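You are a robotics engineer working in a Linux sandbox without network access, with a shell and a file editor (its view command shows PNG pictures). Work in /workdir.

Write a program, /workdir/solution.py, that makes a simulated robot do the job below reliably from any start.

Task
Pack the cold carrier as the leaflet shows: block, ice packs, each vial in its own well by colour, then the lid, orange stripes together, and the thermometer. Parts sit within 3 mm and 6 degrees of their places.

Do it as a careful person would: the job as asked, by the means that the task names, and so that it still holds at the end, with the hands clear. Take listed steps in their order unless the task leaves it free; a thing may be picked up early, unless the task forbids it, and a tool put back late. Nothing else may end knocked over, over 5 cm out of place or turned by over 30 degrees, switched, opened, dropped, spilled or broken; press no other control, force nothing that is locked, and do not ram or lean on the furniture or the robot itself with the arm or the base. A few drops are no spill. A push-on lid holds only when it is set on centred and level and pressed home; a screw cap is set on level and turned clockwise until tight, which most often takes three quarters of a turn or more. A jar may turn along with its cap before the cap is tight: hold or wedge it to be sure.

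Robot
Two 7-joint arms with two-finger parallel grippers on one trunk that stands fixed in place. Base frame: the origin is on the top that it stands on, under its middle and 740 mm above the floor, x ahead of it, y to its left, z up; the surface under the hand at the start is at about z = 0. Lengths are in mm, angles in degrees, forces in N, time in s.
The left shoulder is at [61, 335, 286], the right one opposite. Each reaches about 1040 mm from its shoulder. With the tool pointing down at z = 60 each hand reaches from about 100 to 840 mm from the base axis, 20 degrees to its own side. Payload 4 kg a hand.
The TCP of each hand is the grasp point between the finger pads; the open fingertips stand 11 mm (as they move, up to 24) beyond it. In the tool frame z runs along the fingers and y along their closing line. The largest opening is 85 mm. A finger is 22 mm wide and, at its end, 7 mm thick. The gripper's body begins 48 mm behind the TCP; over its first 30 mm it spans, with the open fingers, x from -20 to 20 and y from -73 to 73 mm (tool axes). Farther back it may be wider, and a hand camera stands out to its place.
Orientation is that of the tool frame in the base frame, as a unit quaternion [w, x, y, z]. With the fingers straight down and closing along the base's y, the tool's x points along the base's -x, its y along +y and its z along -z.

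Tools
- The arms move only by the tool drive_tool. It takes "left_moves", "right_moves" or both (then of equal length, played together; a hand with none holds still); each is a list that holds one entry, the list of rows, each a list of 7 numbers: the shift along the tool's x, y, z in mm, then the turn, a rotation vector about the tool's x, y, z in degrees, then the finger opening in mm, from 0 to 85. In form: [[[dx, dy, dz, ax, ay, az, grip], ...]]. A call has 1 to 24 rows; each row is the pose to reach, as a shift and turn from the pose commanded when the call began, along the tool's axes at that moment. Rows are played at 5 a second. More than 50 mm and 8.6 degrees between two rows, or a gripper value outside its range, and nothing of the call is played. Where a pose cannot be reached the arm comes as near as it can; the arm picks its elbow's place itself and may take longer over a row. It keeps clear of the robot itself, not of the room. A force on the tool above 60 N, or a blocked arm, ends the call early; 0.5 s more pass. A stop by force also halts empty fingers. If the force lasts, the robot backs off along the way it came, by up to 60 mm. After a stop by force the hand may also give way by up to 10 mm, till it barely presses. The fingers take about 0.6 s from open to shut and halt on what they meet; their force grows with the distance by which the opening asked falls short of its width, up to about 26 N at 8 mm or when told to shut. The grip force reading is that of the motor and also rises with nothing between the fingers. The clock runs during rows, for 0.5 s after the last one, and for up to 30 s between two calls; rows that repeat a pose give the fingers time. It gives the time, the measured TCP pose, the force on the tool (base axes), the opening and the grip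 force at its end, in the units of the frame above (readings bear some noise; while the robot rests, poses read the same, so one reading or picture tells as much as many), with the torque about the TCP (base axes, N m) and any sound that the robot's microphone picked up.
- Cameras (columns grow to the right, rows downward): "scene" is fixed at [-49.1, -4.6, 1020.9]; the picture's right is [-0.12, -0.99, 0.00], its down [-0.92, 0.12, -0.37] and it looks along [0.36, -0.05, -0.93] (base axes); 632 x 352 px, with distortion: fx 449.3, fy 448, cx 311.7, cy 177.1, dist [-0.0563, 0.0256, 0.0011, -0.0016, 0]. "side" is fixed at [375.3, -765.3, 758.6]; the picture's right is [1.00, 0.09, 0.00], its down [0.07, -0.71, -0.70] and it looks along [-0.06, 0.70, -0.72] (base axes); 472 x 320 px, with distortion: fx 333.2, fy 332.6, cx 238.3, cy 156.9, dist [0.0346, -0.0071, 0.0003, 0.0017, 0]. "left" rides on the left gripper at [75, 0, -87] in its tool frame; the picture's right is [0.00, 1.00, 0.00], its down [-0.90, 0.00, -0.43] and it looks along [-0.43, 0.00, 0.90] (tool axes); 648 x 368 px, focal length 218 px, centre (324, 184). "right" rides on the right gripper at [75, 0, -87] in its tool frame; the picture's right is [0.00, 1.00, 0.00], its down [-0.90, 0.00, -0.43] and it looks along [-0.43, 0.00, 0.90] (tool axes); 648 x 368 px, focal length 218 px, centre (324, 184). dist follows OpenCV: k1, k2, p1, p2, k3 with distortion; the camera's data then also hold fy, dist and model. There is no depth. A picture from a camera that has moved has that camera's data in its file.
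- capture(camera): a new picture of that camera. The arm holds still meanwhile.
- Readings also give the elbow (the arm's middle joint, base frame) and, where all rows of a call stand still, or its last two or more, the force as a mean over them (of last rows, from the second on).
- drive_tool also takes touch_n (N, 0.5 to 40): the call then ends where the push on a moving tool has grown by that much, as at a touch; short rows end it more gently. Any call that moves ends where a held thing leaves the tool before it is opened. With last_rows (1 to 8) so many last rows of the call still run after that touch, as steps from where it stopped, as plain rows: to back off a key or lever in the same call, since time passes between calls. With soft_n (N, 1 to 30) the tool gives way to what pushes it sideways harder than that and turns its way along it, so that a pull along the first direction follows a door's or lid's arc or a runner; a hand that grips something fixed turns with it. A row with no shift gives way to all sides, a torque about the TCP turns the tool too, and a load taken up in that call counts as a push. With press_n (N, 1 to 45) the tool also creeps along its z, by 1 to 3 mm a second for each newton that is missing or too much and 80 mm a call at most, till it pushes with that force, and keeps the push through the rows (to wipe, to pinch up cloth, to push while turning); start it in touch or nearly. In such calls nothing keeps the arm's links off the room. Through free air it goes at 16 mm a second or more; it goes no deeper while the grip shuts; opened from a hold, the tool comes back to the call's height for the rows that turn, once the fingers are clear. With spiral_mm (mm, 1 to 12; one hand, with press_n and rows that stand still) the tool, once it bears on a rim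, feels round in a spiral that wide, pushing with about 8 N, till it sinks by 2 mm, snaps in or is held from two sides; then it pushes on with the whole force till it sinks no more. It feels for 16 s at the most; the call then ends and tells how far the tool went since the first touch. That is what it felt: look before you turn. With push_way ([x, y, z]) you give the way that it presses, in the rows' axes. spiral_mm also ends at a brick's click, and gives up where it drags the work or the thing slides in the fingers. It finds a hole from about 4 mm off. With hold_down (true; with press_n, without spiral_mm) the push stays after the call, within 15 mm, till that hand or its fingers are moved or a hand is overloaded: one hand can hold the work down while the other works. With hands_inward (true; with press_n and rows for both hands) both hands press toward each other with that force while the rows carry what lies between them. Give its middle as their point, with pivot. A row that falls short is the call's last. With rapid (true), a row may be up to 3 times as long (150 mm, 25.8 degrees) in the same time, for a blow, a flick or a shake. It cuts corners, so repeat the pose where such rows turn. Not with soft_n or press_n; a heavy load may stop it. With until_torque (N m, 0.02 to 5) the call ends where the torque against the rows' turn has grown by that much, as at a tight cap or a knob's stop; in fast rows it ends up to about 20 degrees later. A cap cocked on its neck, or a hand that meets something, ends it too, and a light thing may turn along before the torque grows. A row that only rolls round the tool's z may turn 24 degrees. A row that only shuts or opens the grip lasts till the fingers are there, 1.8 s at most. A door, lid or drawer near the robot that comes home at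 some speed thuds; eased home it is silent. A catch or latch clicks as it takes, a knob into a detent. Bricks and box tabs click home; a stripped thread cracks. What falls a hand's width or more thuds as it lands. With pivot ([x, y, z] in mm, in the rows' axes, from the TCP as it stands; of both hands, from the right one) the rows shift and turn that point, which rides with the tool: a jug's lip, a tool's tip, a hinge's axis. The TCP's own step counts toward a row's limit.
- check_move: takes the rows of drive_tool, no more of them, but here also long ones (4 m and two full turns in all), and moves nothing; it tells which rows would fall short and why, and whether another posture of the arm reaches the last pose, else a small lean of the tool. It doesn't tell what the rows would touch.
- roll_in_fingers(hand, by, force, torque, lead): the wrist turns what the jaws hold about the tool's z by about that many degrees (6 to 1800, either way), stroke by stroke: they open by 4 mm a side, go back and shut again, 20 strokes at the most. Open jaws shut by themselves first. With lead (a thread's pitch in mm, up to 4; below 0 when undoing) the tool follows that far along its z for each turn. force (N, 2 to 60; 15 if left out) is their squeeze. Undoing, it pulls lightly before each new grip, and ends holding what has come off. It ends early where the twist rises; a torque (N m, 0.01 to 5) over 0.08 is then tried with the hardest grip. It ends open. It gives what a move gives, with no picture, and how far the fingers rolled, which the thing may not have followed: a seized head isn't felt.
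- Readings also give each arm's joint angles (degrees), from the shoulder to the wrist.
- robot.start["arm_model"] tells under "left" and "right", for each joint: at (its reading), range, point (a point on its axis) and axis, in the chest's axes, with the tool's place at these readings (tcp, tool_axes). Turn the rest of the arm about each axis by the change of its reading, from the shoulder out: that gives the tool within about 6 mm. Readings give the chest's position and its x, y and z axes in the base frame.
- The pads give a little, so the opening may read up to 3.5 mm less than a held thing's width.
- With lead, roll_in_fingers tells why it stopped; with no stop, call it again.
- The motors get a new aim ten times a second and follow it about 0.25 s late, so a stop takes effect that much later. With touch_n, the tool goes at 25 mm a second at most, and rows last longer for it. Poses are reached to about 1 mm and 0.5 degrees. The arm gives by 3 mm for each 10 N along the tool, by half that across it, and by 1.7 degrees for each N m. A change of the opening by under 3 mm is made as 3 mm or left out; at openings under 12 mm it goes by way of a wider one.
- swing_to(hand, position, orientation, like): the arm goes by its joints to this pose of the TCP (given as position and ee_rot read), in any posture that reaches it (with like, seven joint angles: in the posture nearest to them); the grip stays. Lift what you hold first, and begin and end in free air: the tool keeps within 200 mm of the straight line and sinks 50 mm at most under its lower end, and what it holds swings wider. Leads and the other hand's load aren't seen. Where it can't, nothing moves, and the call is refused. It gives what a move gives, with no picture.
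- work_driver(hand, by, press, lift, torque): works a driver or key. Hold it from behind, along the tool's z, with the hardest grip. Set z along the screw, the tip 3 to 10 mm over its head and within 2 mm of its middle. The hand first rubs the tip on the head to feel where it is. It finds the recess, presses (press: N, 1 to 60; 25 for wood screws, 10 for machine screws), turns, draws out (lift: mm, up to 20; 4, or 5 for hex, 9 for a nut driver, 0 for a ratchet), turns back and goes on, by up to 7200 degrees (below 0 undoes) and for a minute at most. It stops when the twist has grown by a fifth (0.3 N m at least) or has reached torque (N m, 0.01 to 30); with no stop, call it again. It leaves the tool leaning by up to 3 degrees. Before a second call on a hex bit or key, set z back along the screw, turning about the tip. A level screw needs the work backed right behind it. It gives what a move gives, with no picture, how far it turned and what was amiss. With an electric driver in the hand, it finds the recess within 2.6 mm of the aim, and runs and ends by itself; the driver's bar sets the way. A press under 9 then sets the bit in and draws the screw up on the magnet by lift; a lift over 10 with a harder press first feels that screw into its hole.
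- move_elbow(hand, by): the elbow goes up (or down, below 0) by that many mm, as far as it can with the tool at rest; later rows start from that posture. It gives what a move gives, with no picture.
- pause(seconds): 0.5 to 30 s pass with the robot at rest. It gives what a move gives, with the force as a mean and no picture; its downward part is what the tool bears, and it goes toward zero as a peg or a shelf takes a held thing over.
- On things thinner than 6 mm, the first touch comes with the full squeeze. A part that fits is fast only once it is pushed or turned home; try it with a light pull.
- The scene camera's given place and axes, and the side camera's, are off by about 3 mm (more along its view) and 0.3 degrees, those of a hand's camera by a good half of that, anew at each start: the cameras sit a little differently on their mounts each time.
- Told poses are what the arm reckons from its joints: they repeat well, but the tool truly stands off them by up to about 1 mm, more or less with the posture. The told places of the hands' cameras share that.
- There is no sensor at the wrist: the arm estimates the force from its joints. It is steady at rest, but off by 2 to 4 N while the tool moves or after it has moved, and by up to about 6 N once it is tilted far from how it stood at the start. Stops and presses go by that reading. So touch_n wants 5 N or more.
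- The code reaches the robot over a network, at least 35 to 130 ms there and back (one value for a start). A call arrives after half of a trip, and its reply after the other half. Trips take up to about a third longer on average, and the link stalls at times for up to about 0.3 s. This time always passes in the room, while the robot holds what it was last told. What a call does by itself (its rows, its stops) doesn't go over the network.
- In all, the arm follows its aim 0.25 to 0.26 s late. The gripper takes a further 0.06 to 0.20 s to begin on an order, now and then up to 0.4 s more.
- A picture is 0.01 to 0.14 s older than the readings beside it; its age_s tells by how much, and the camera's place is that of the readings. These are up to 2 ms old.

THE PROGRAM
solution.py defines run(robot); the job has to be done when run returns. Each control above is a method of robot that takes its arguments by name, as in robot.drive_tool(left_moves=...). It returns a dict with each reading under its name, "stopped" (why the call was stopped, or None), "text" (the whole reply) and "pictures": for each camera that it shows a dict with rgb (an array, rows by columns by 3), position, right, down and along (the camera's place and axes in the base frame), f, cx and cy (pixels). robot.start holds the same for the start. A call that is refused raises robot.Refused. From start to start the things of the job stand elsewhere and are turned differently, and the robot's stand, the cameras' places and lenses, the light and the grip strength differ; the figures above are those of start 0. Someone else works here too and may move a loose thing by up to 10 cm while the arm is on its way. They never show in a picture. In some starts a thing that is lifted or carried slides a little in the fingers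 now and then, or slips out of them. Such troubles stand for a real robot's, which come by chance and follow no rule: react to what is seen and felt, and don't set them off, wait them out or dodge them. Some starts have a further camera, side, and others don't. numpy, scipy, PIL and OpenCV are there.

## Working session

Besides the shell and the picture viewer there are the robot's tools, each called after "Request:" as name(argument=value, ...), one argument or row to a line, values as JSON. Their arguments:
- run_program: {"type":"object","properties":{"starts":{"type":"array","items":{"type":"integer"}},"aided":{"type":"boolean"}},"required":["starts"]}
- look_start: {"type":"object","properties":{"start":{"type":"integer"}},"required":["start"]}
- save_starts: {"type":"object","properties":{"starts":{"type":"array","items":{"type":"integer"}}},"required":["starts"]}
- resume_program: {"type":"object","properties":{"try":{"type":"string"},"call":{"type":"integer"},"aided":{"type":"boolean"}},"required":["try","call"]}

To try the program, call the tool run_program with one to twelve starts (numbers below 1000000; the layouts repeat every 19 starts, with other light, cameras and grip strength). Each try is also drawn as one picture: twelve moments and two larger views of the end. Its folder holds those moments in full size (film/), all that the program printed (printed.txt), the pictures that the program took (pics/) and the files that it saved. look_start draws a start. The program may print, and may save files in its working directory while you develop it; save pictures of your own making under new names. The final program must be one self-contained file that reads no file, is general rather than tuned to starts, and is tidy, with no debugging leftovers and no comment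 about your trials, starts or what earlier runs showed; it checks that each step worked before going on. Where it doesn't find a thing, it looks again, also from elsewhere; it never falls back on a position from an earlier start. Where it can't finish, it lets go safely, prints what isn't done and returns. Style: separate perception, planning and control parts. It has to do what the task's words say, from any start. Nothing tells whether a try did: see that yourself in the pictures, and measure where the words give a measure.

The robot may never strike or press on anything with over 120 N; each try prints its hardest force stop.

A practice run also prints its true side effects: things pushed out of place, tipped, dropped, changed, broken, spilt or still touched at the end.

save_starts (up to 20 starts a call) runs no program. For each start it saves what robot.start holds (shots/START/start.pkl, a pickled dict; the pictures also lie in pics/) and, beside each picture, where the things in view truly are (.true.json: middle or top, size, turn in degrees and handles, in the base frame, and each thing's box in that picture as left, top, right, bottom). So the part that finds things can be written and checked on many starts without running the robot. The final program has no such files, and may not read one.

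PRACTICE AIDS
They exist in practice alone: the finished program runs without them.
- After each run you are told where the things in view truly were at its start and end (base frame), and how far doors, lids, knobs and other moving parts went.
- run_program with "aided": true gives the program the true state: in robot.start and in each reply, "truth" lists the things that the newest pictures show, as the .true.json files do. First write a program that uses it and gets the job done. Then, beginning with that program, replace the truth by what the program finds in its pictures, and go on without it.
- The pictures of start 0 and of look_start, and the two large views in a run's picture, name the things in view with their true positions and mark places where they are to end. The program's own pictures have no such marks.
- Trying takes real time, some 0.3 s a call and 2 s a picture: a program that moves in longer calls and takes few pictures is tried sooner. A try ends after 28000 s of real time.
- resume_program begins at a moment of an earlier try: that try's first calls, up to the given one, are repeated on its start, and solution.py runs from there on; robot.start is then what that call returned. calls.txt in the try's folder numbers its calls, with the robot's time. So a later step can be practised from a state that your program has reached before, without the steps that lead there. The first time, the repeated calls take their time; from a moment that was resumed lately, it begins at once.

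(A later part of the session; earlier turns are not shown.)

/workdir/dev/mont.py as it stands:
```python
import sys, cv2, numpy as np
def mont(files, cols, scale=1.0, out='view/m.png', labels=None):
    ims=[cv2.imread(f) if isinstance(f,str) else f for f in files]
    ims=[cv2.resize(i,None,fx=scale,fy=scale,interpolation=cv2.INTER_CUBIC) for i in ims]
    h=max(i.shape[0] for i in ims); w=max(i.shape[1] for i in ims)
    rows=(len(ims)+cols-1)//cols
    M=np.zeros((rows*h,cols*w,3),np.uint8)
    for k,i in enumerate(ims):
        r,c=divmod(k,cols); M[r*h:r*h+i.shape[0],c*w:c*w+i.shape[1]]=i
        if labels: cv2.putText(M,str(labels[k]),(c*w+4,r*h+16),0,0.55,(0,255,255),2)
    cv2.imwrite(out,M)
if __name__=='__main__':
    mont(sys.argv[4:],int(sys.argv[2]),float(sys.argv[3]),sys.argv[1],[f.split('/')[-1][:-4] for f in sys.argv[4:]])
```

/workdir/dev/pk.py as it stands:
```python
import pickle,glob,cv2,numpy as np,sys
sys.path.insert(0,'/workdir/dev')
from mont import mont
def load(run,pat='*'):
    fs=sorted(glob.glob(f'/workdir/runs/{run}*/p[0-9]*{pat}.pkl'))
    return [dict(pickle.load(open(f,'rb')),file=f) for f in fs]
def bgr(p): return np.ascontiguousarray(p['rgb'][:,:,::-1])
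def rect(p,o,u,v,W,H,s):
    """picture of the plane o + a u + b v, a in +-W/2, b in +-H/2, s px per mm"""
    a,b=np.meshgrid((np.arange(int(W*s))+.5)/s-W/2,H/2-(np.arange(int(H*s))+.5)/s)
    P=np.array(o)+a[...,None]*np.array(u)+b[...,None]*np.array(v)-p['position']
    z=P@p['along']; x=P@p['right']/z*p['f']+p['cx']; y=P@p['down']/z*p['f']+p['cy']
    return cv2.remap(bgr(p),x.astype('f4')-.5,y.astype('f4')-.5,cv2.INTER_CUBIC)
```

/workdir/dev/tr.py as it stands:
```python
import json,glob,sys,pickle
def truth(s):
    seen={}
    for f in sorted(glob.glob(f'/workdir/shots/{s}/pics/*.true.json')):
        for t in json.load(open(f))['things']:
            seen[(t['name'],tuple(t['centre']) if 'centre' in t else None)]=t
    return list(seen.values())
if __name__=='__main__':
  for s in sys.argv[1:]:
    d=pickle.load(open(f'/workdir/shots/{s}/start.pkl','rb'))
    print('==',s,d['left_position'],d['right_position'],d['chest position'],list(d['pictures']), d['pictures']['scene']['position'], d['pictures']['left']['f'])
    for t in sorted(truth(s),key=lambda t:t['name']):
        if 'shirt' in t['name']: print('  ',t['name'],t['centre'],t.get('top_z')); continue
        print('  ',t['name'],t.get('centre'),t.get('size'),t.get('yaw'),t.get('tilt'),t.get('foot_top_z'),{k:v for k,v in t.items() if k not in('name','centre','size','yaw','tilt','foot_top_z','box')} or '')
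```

View /workdir/view/a.png

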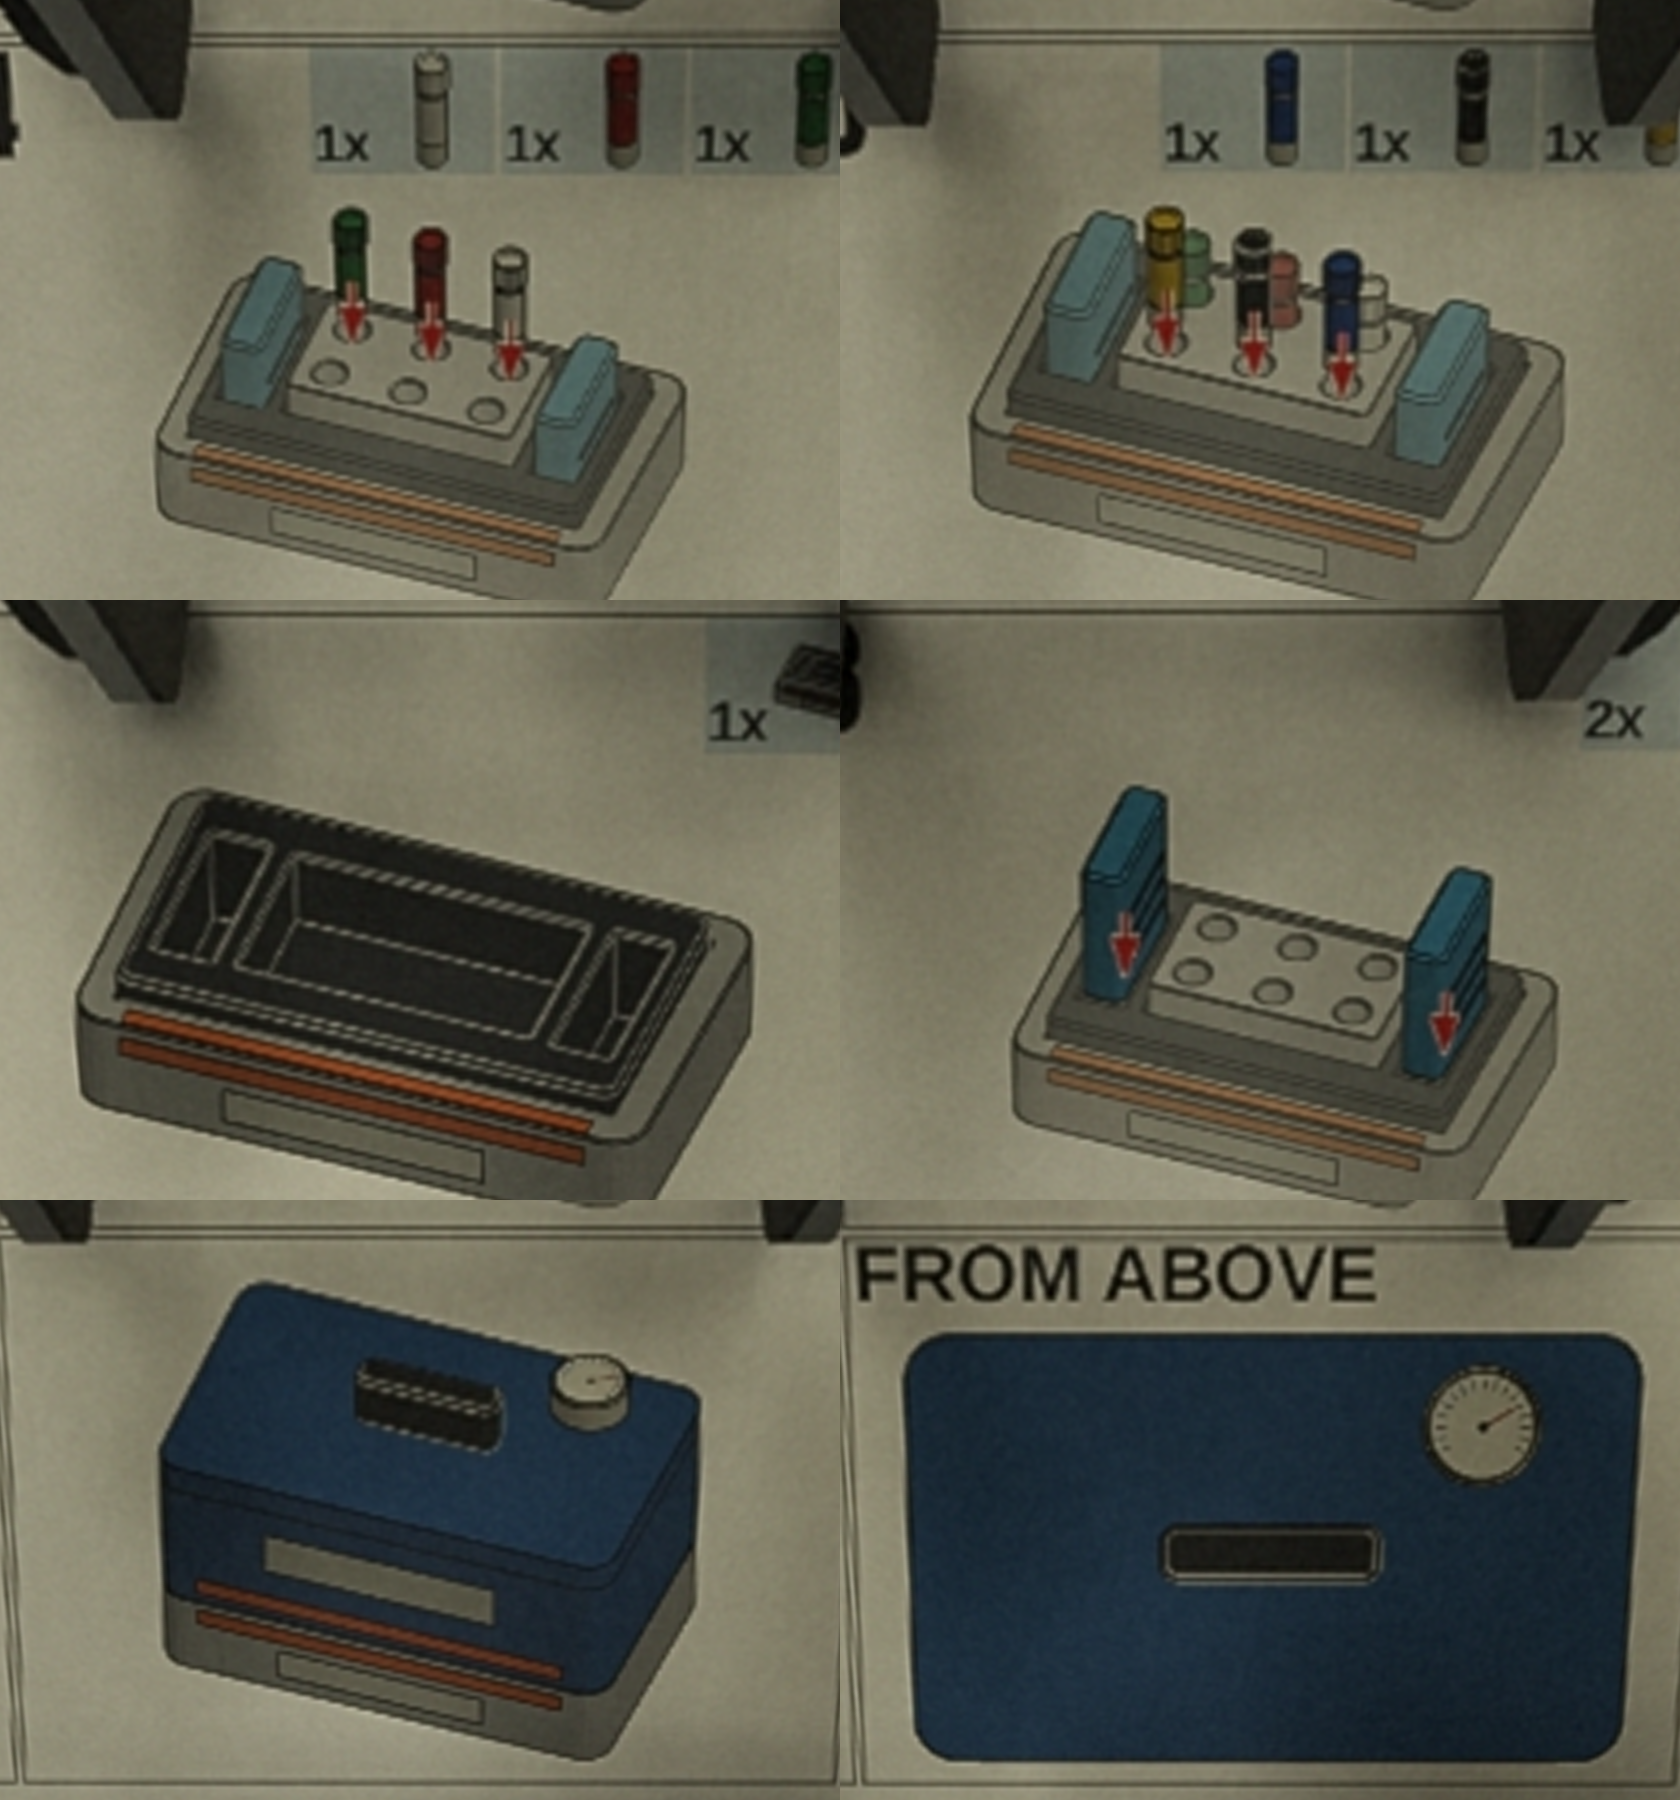

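View /workdir/view/b.png

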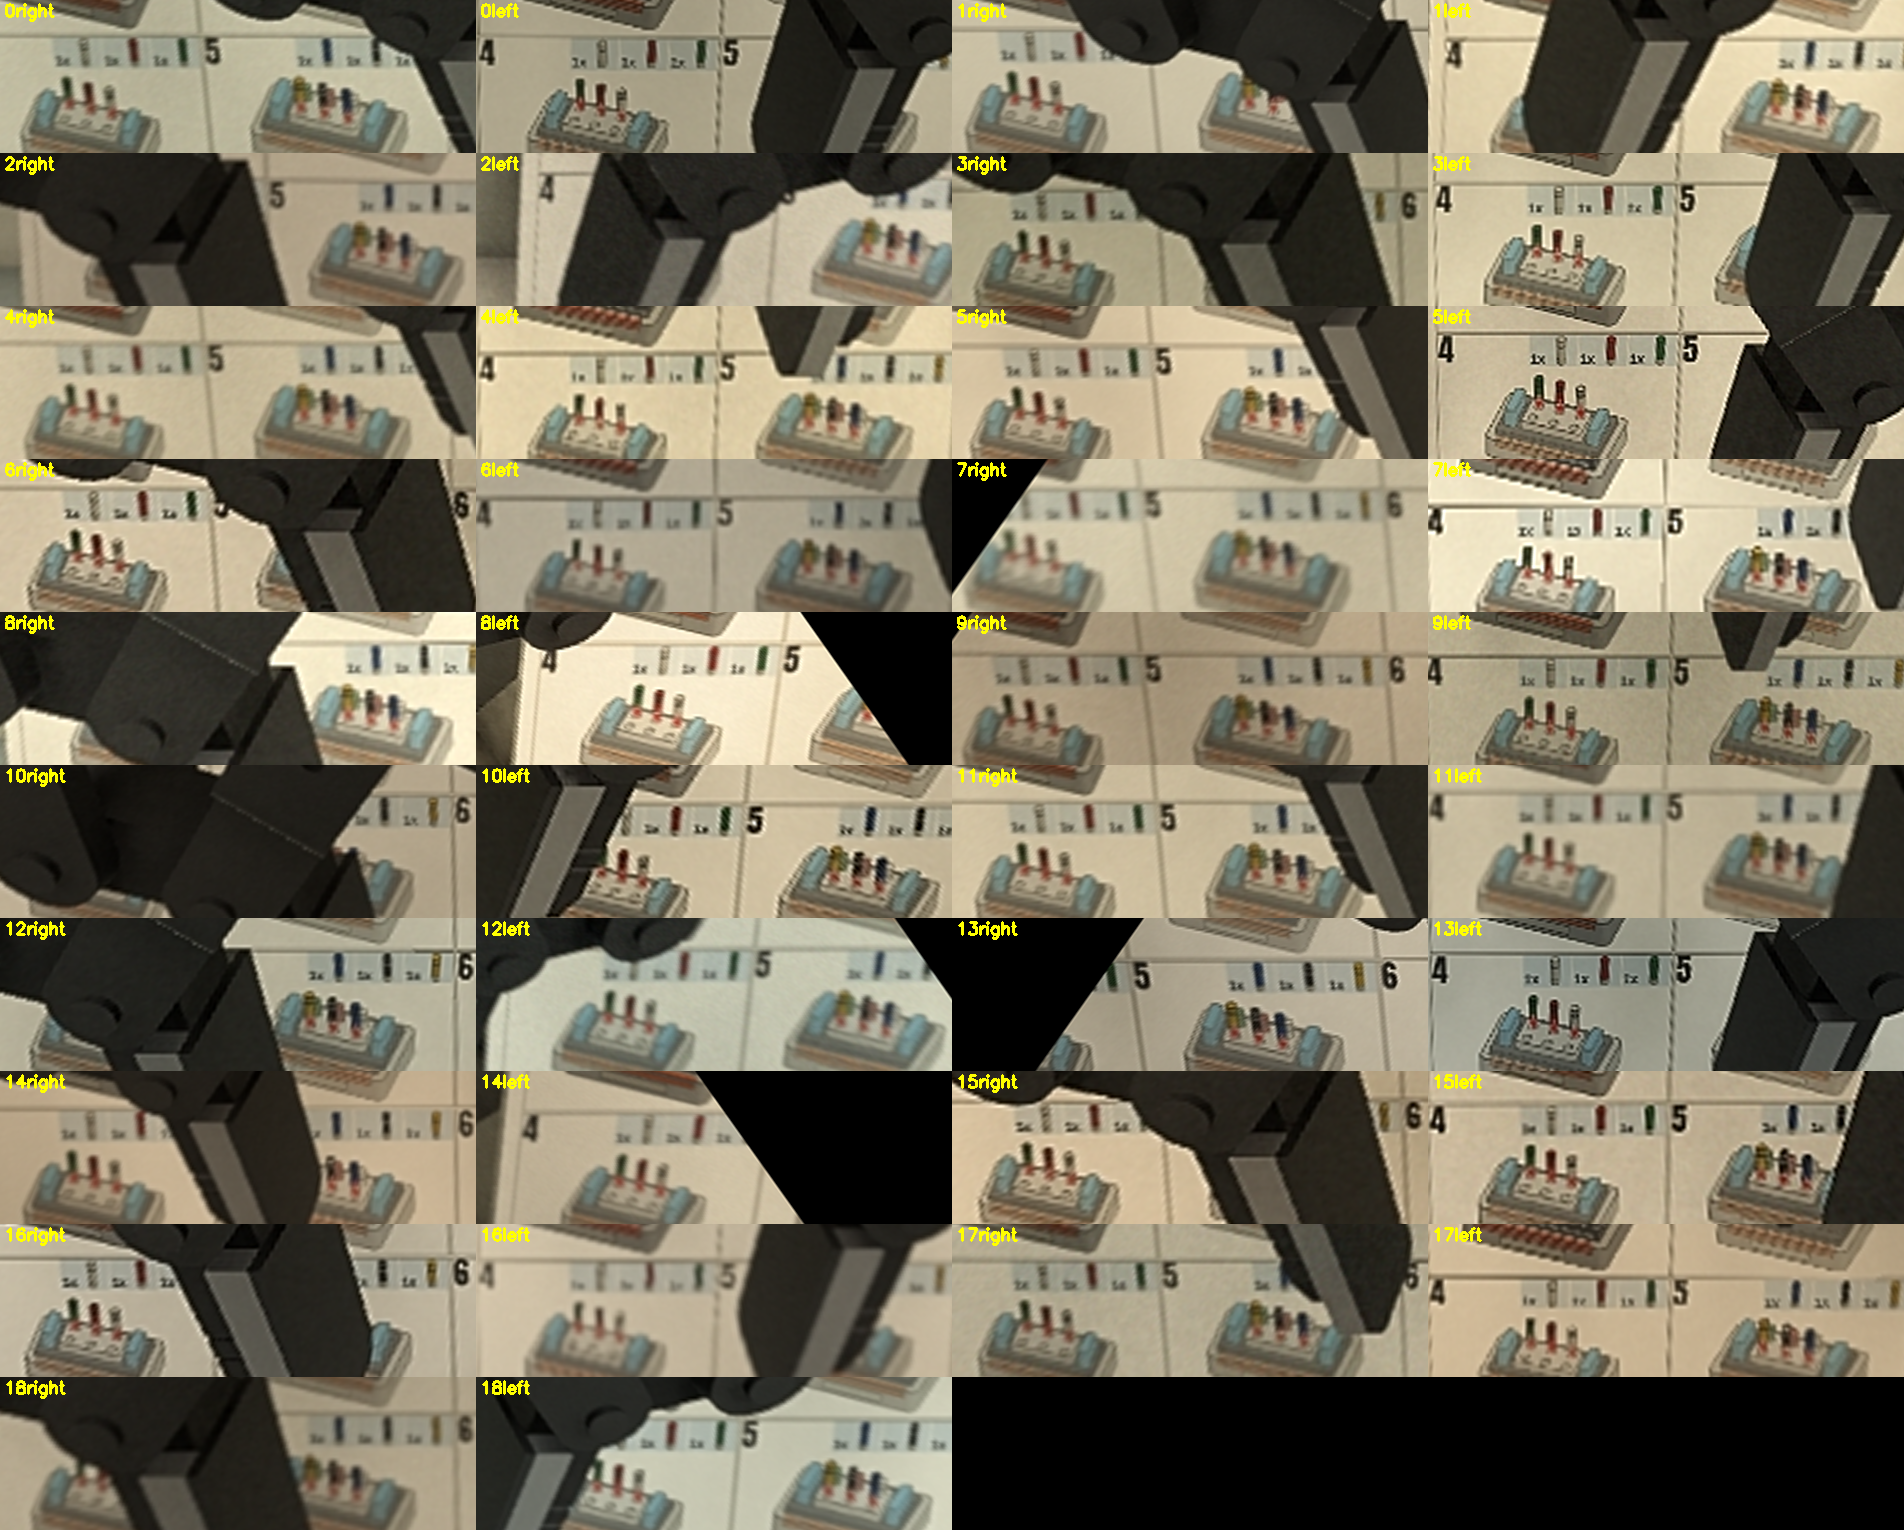

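```bash
cd /workdir; cat >> dev/pk.py <<'E'
def top(p,c,yaw,z,W,H,s,gain=1.0,grid=10,gamma=1.0):
    a=np.radians(yaw); u=np.array([np.cos(a),np.sin(a),0]); v=np.array([-np.sin(a),np.cos(a),0])
    im=rect(p,[c[0],c[1],z],u,v,W,H,s)
    im=np.clip((im/255.)**gamma*255*gain,0,255).astype('u1')
    if grid:
        for x in range(-int(W/2)//grid*grid,int(W/2)+1,grid):
            X=int((x+W/2)*s); cv2.line(im,(X,0),(X,8),(0,0,255),1)
            if x%(2*grid)==0: cv2.putText(im,str(x),(X-10,22),0,.4,(0,255,255),1)
            for y in range(-int(H/2)//grid*grid,int(H/2)+1,grid):
                cv2.circle(im,(X,int((H/2-y)*s)),1,(0,255,0),-1)
        for y in range(-int(H/2)//grid*grid,int(H/2)+1,grid):
            Y=int((H/2-y)*s); cv2.line(im,(0,Y),(8,Y),(0,0,255),1)
            if y%(2*grid)==0: cv2.putText(im,str(y),(10,Y+4),0,.4,(0,255,255),1)
    return im
E
python3 -c "
import sys; sys.path.insert(0,'dev')
from pk import *
P=load('003')
ims=[top(P[i],[408,-63],1,52,220,140,4,gamma=.55) for i in (9,10,11,14)]
ims+=[top(P[14],[458,-204],87,58,110,70,8),top(P[18],[447,208],-90,90,220,140,4)]
mont(ims,2,1,'view/a.png')
"
```

```text
(no output)
```

View /workdir/view/a.png

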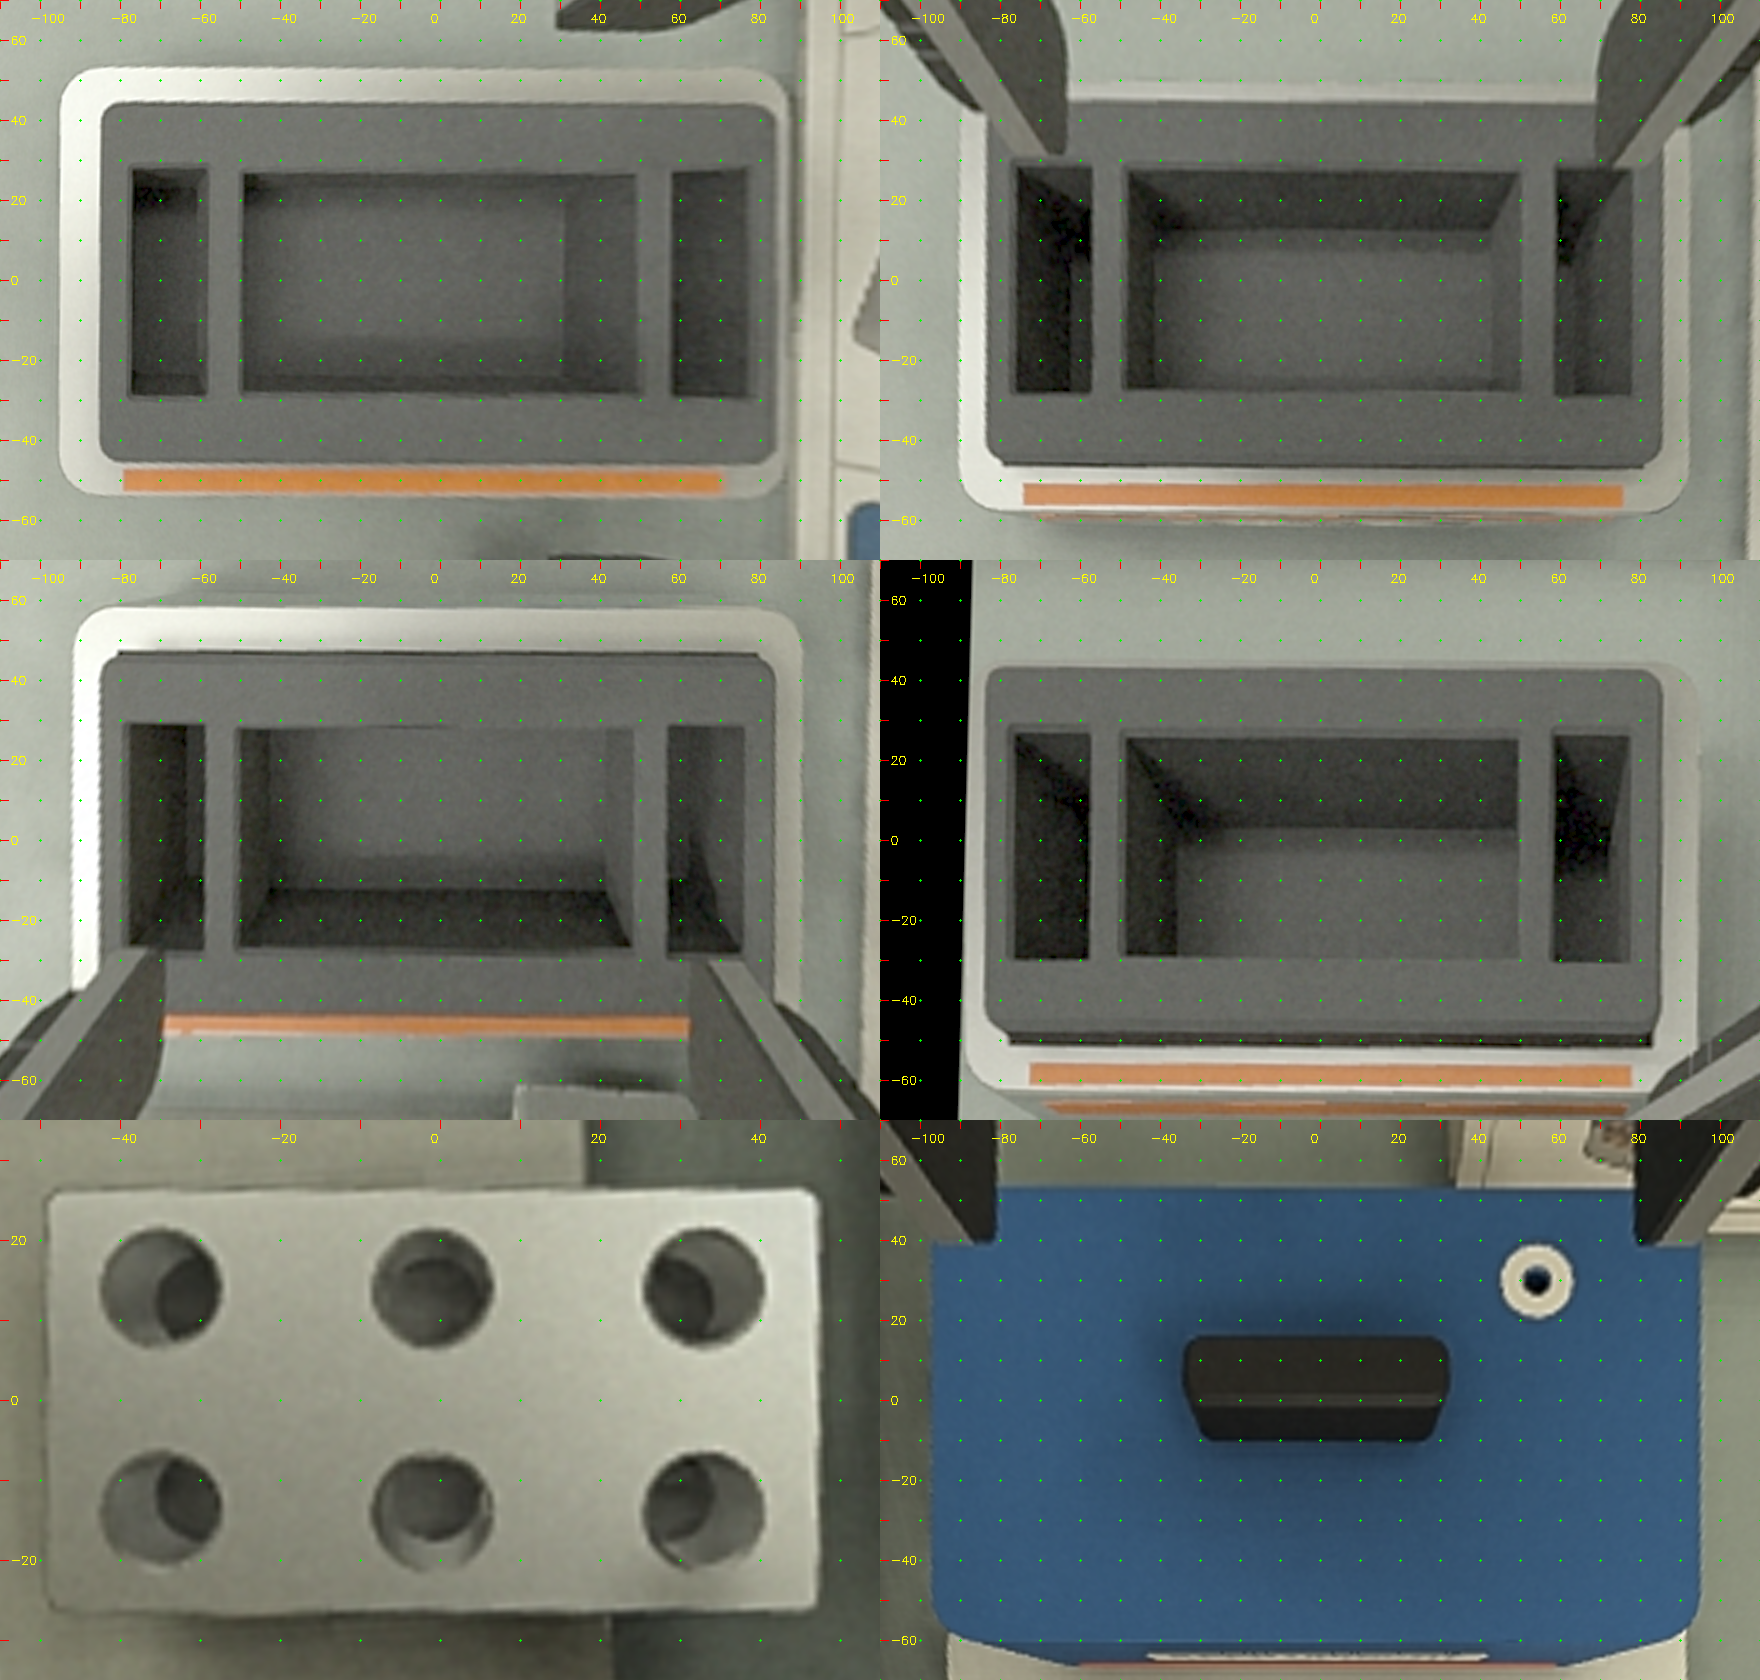

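```bash
cd /workdir; python3 -c "
import sys; sys.path.insert(0,'dev')
from pk import *
P=load('003')
def z(p,x0,y0,x1,y1,s,g=1):
    im=bgr(p)[y0:y1,x0:x1]; im=((im/255.)**g*255).astype('u1'); return cv2.resize(im,None,fx=s,fy=s,interpolation=cv2.INTER_CUBIC)
ims=[z(P[15],140,200,330,368,4,.5),z(P[14],0,0,190,168,4),z(P[14],50,140,176,252,6),z(P[20],240,80,430,248,4),z(P[16],0,0,190,168,4),z(P[17],400,70,590,238,4)]
mont(ims,3,.8,'view/a.png')
for p in P[9:13]: print(p['position'],p['read']['right_position'],p['age_s'])
"
```

```text
Traceback (most recent call last):
  File "<string>", line 9, in <module>
    for p in P[9:13]: print(p['position'],p['read']['right_position'],p['age_s'])
                                          ~~~~~~~~~^^^^^^^^^^^^^^^^^^
KeyError: 'right_position'
```

View /workdir/view/a.png

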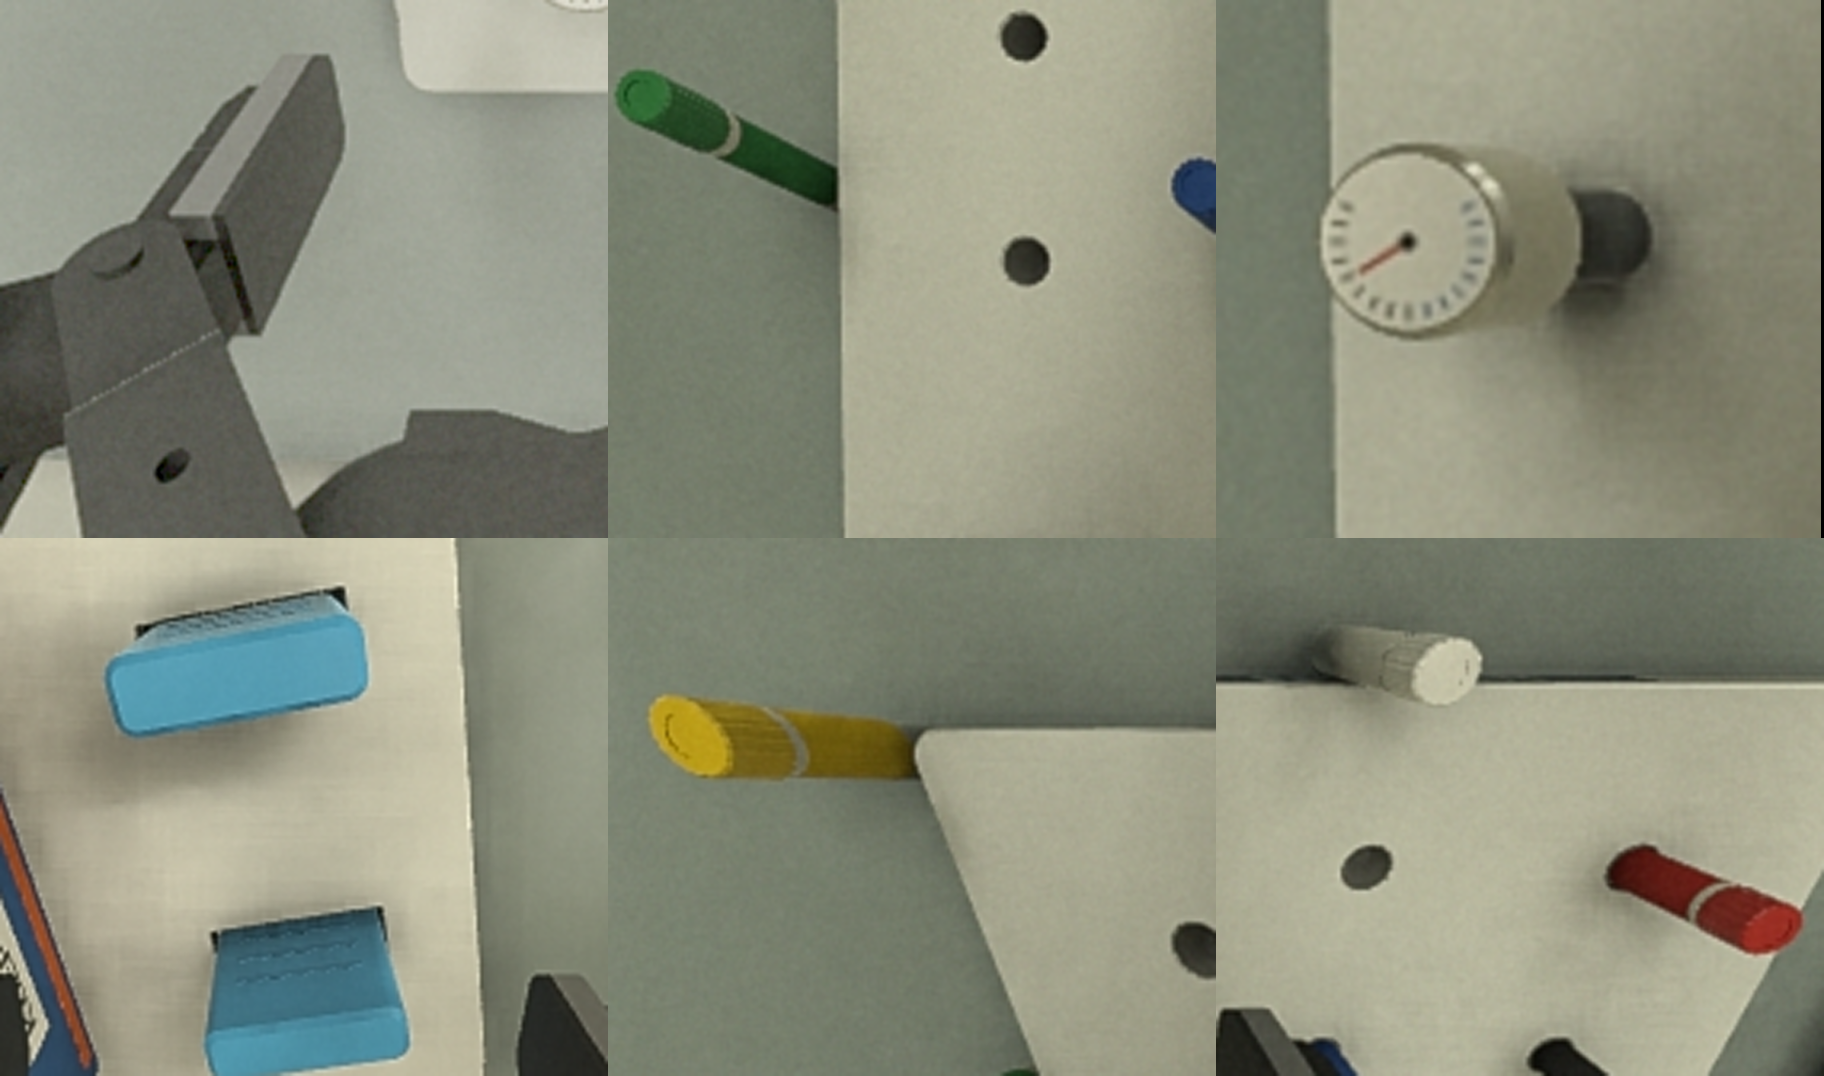

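Request:
save_starts(
  starts=[19,20,21,22,23,24,25,26,27,28,29,30,31,32,33,34,35,36,37,38],
)

```text
shots/19: start.pkl, pics/000_scene.true.json, pics/000_right.true.json, pics/000_left.true.json, pics/000_side.true.json
shots/20: start.pkl, pics/000_scene.true.json, pics/000_right.true.json, pics/000_left.true.json, pics/000_side.true.json
shots/21: start.pkl, pics/000_scene.true.json, pics/000_right.true.json, pics/000_left.true.json, pics/000_side.true.json
shots/22: start.pkl, pics/000_scene.true.json, pics/000_right.true.json, pics/000_left.true.json, pics/000_side.true.json
shots/23: start.pkl, pics/000_scene.true.json, pics/000_right.true.json, pics/000_left.true.json, pics/000_side.true.json
shots/24: start.pkl, pics/000_scene.true.json, pics/000_right.true.json, pics/000_left.true.json, pics/000_side.true.json
shots/25: start.pkl, pics/000_scene.true.json, pics/000_right.true.json, pics/000_left.true.json, pics/000_side.true.json
shots/26: start.pkl, pics/000_scene.true.json, pics/000_right.true.json, pics/000_left.true.json, pics/000_side.true.json
shots/27: start.pkl, pics/000_scene.true.json, pics/000_right.true.json, pics/000_left.true.json, pics/000_side.true.json
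shots/28: start.pkl, pics/000_scene.true.json, pics/000_right.true.json, pics/000_left.true.json, pics/000_side.true.json
shots/29: start.pkl, pics/000_scene.true.json, pics/000_right.true.json, pics/000_left.true.json, pics/000_side.true.json
shots/30: start.pkl, pics/000_scene.true.json, pics/000_right.true.json, pics/000_left.true.json, pics/000_side.true.json
shots/31: start.pkl, pics/000_scene.true.json, pics/000_right.true.json, pics/000_left.true.json, pics/000_side.true.json
shots/32: start.pkl, pics/000_scene.true.json, pics/000_right.true.json, pics/000_left.true.json, pics/000_side.true.json
shots/33: start.pkl, pics/000_scene.true.json, pics/000_right.true.json, pics/000_left.true.json, pics/000_side.true.json
shots/34: start.pkl, pics/000_scene.true.json, pics/000_right.true.json, pics/000_left.true.json, pics/000_side.true.json
shots/35: start.pkl, pics/000_scene.true.json, pics/000_right.true.json, pics/000_left.true.json, pics/000_side.true.json
shots/36: start.pkl, pics/000_scene.true.json, pics/000_right.true.json, pics/000_left.true.json, pics/000_side.true.json
shots/37: start.pkl, pics/000_scene.true.json, pics/000_right.true.json, pics/000_left.true.json, pics/000_side.true.json
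shots/38: start.pkl, pics/000_scene.true.json, pics/000_right.true.json, pics/000_left.true.json, pics/000_side.true.json
```

Request:
save_starts(
  starts=[39,40,41,42,43,44,45,46,47,48,49,50,51,52,53,54,55,56,57,58],
)

```text
shots/39: start.pkl, pics/000_scene.true.json, pics/000_right.true.json, pics/000_left.true.json, pics/000_side.true.json
shots/40: start.pkl, pics/000_scene.true.json, pics/000_right.true.json, pics/000_left.true.json, pics/000_side.true.json
shots/41: start.pkl, pics/000_scene.true.json, pics/000_right.true.json, pics/000_left.true.json, pics/000_side.true.json
shots/42: start.pkl, pics/000_scene.true.json, pics/000_right.true.json, pics/000_left.true.json, pics/000_side.true.json
shots/43: start.pkl, pics/000_scene.true.json, pics/000_right.true.json, pics/000_left.true.json, pics/000_side.true.json
shots/44: start.pkl, pics/000_scene.true.json, pics/000_right.true.json, pics/000_left.true.json, pics/000_side.true.json
shots/45: start.pkl, pics/000_scene.true.json, pics/000_right.true.json, pics/000_left.true.json, pics/000_side.true.json
shots/46: start.pkl, pics/000_scene.true.json, pics/000_right.true.json, pics/000_left.true.json, pics/000_side.true.json
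shots/47: start.pkl, pics/000_scene.true.json, pics/000_right.true.json, pics/000_left.true.json, pics/000_side.true.json
shots/48: start.pkl, pics/000_scene.true.json, pics/000_right.true.json, pics/000_left.true.json, pics/000_side.true.json
shots/49: start.pkl, pics/000_scene.true.json, pics/000_right.true.json, pics/000_left.true.json, pics/000_side.true.json
shots/50: start.pkl, pics/000_scene.true.json, pics/000_right.true.json, pics/000_left.true.json, pics/000_side.true.json
shots/51: start.pkl, pics/000_scene.true.json, pics/000_right.true.json, pics/000_left.true.json, pics/000_side.true.json
shots/52: start.pkl, pics/000_scene.true.json, pics/000_right.true.json, pics/000_left.true.json, pics/000_side.true.json
shots/53: start.pkl, pics/000_scene.true.json, pics/000_right.true.json, pics/000_left.true.json, pics/000_side.true.json
shots/54: start.pkl, pics/000_scene.true.json, pics/000_right.true.json, pics/000_left.true.json, pics/000_side.true.json
shots/55: start.pkl, pics/000_scene.true.json, pics/000_right.true.json, pics/000_left.true.json, pics/000_side.true.json
shots/56: start.pkl, pics/000_scene.true.json, pics/000_right.true.json, pics/000_left.true.json, pics/000_side.true.json
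shots/57: start.pkl, pics/000_scene.true.json, pics/000_right.true.json, pics/000_left.true.json, pics/000_side.true.json
shots/58: start.pkl, pics/000_scene.true.json, pics/000_right.true.json, pics/000_left.true.json, pics/000_side.true.json
```

```bash
cd /workdir; python3 dev/tr.py 19 21 31 40 | sed 's/\.0//g' | grep -E "==|thermo|base|block"; cat > dev/fing.py <<'E'
import sys; sys.path.insert(0,'/workdir/dev')
from pk import *
from lib0 import q2R
pics=[]; mounts=[]
for s in range(59):
    d=pickle.load(open(f'/workdir/shots/{s}/start.pkl','rb'))
    for h in('left','right'):
        p=d['pictures'][h]; pics.append(p)
        R=np.array(d['arm_model'][h]['tool_axes']).T
        mounts.append(np.r_[R.T@(p['position']-d[h+'_position']),R.T@p['along'],R.T@p['right'],d[h+'_gripper_width']])
mounts=np.array(mounts)
if __name__=='__main__':
    print(mounts.mean(0).round(4),mounts.std(0).round(4)); print(sum('side' in pickle.load(open(f'/workdir/shots/{s}/start.pkl','rb'))['pictures'] for s in range(59)))
    M=np.median([bgr(p) for p in pics],0).astype('u1')
    im=cv2.resize(((M[190:368,0:648]/255.)**.5*255).astype('u1'),None,fx=3,fy=3,interpolation=cv2.INTER_CUBIC)
    a=mounts.mean(0); al=a[3:6]; ri=np.array([0,1.,0]); dn=np.cross(al,ri)
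    def pr(P):
        P=np.array(P)-a[:3]; return np.array([P@ri/(P@al)*218.3+324,P@dn/(P@al)*218.3+184])
    for sg in(1,-1):
      for x in(-11,11):
        for y in(42.5,49.5):
            for z in(11,-26.5):
                u=pr([x,sg*y,z]); cv2.circle(im,(int(u[0]*3),int((u[1]-190)*3)),2,(0,0,255),-1)
    cv2.imwrite('/workdir/view/a.png',im)
E
python3 dev/fing.py; python3 -c "
import sys; sys.path.insert(0,'dev')
from mont import mont
mont([f'shots/{i}/pics/000_right.png' for i in (20,21,23,28,29,31,39,42,45,47,50,56)],3,1,'view/b.png',(20,21,23,28,29,31,39,42,45,47,50,56))"
```

```text
== 19 [437.7, 141.5, 322.8] [468.3, -276.4, 267.4] [0, 0, 285.7] ['scene', 'right', 'left', 'side'] [  38.   108.7 1035.3] 218.3
   cold block [458, -204, 37] [98, 54, 42] 87 0 [16, 58] 
   cold carrier base [408, -63, 26] [196, 116, 52] 1 0 [0, 52] 
   dial thermometer [462, -383, 28] [32, 32, 48] -90 0 [4, 52] 
== 21 [463.6, 592.8, 297.1] [375.9, -18.8, 349.4] [0, 0.1, 285.7] ['scene', 'right', 'left', 'side'] [  -3.3   96.5 1077.6] 218.3
   cold block [450, -43, 37] [98, 54, 42] 138 0 [16, 58] 
   cold carrier base [422, 193, 26] [196, 116, 52] -2 0 [0, 52] 
   dial thermometer [390, -278, 24] [32, 32, 48] 44 180 [0, 48] 
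== 31 [514.7, 463.3, 280] [376.4, -2.3, 360.7] [0, -0.2, 285.7] ['scene', 'right', 'left', 'side'] [ 471.9 -109.1 1460.3] 218.3
   cold block [443, -26, 37] [98, 54, 42] 15 0 [16, 58] 
   cold carrier base [428, 188, 26] [196, 116, 52] 177 0 [0, 52] 
   dial thermometer [530, -194, 19] [32, 32, 48] -53 41 [-12, 49] 
== 40 [398.8, 369.6, 330.6] [376.3, 6.8, 360.2] [-0, 0, 285.7] ['scene', 'right', 'left', 'side'] [ 483.  -198.8 1404.7] 218.3
   cold block [450, -43, 37] [98, 54, 42] 138 0 [16, 58] 
   cold carrier base [422, 193, 26] [196, 116, 52] -2 0 [0, 52] 
   dial thermometer [390, -278, 24] [32, 32, 48] 44 180 [0, 48] 
[ 7.50988e+01 -8.68000e-02 -8.71363e+01 -4.30400e-01 -0.00000e+00
  9.02700e-01 -0.00000e+00  1.00000e+00  0.00000e+00  8.51746e+01] [0.3679 0.3537 0.3865 0.0008 0.0007 0.0004 0.0009 0.     0.0008 0.0931]
59
```

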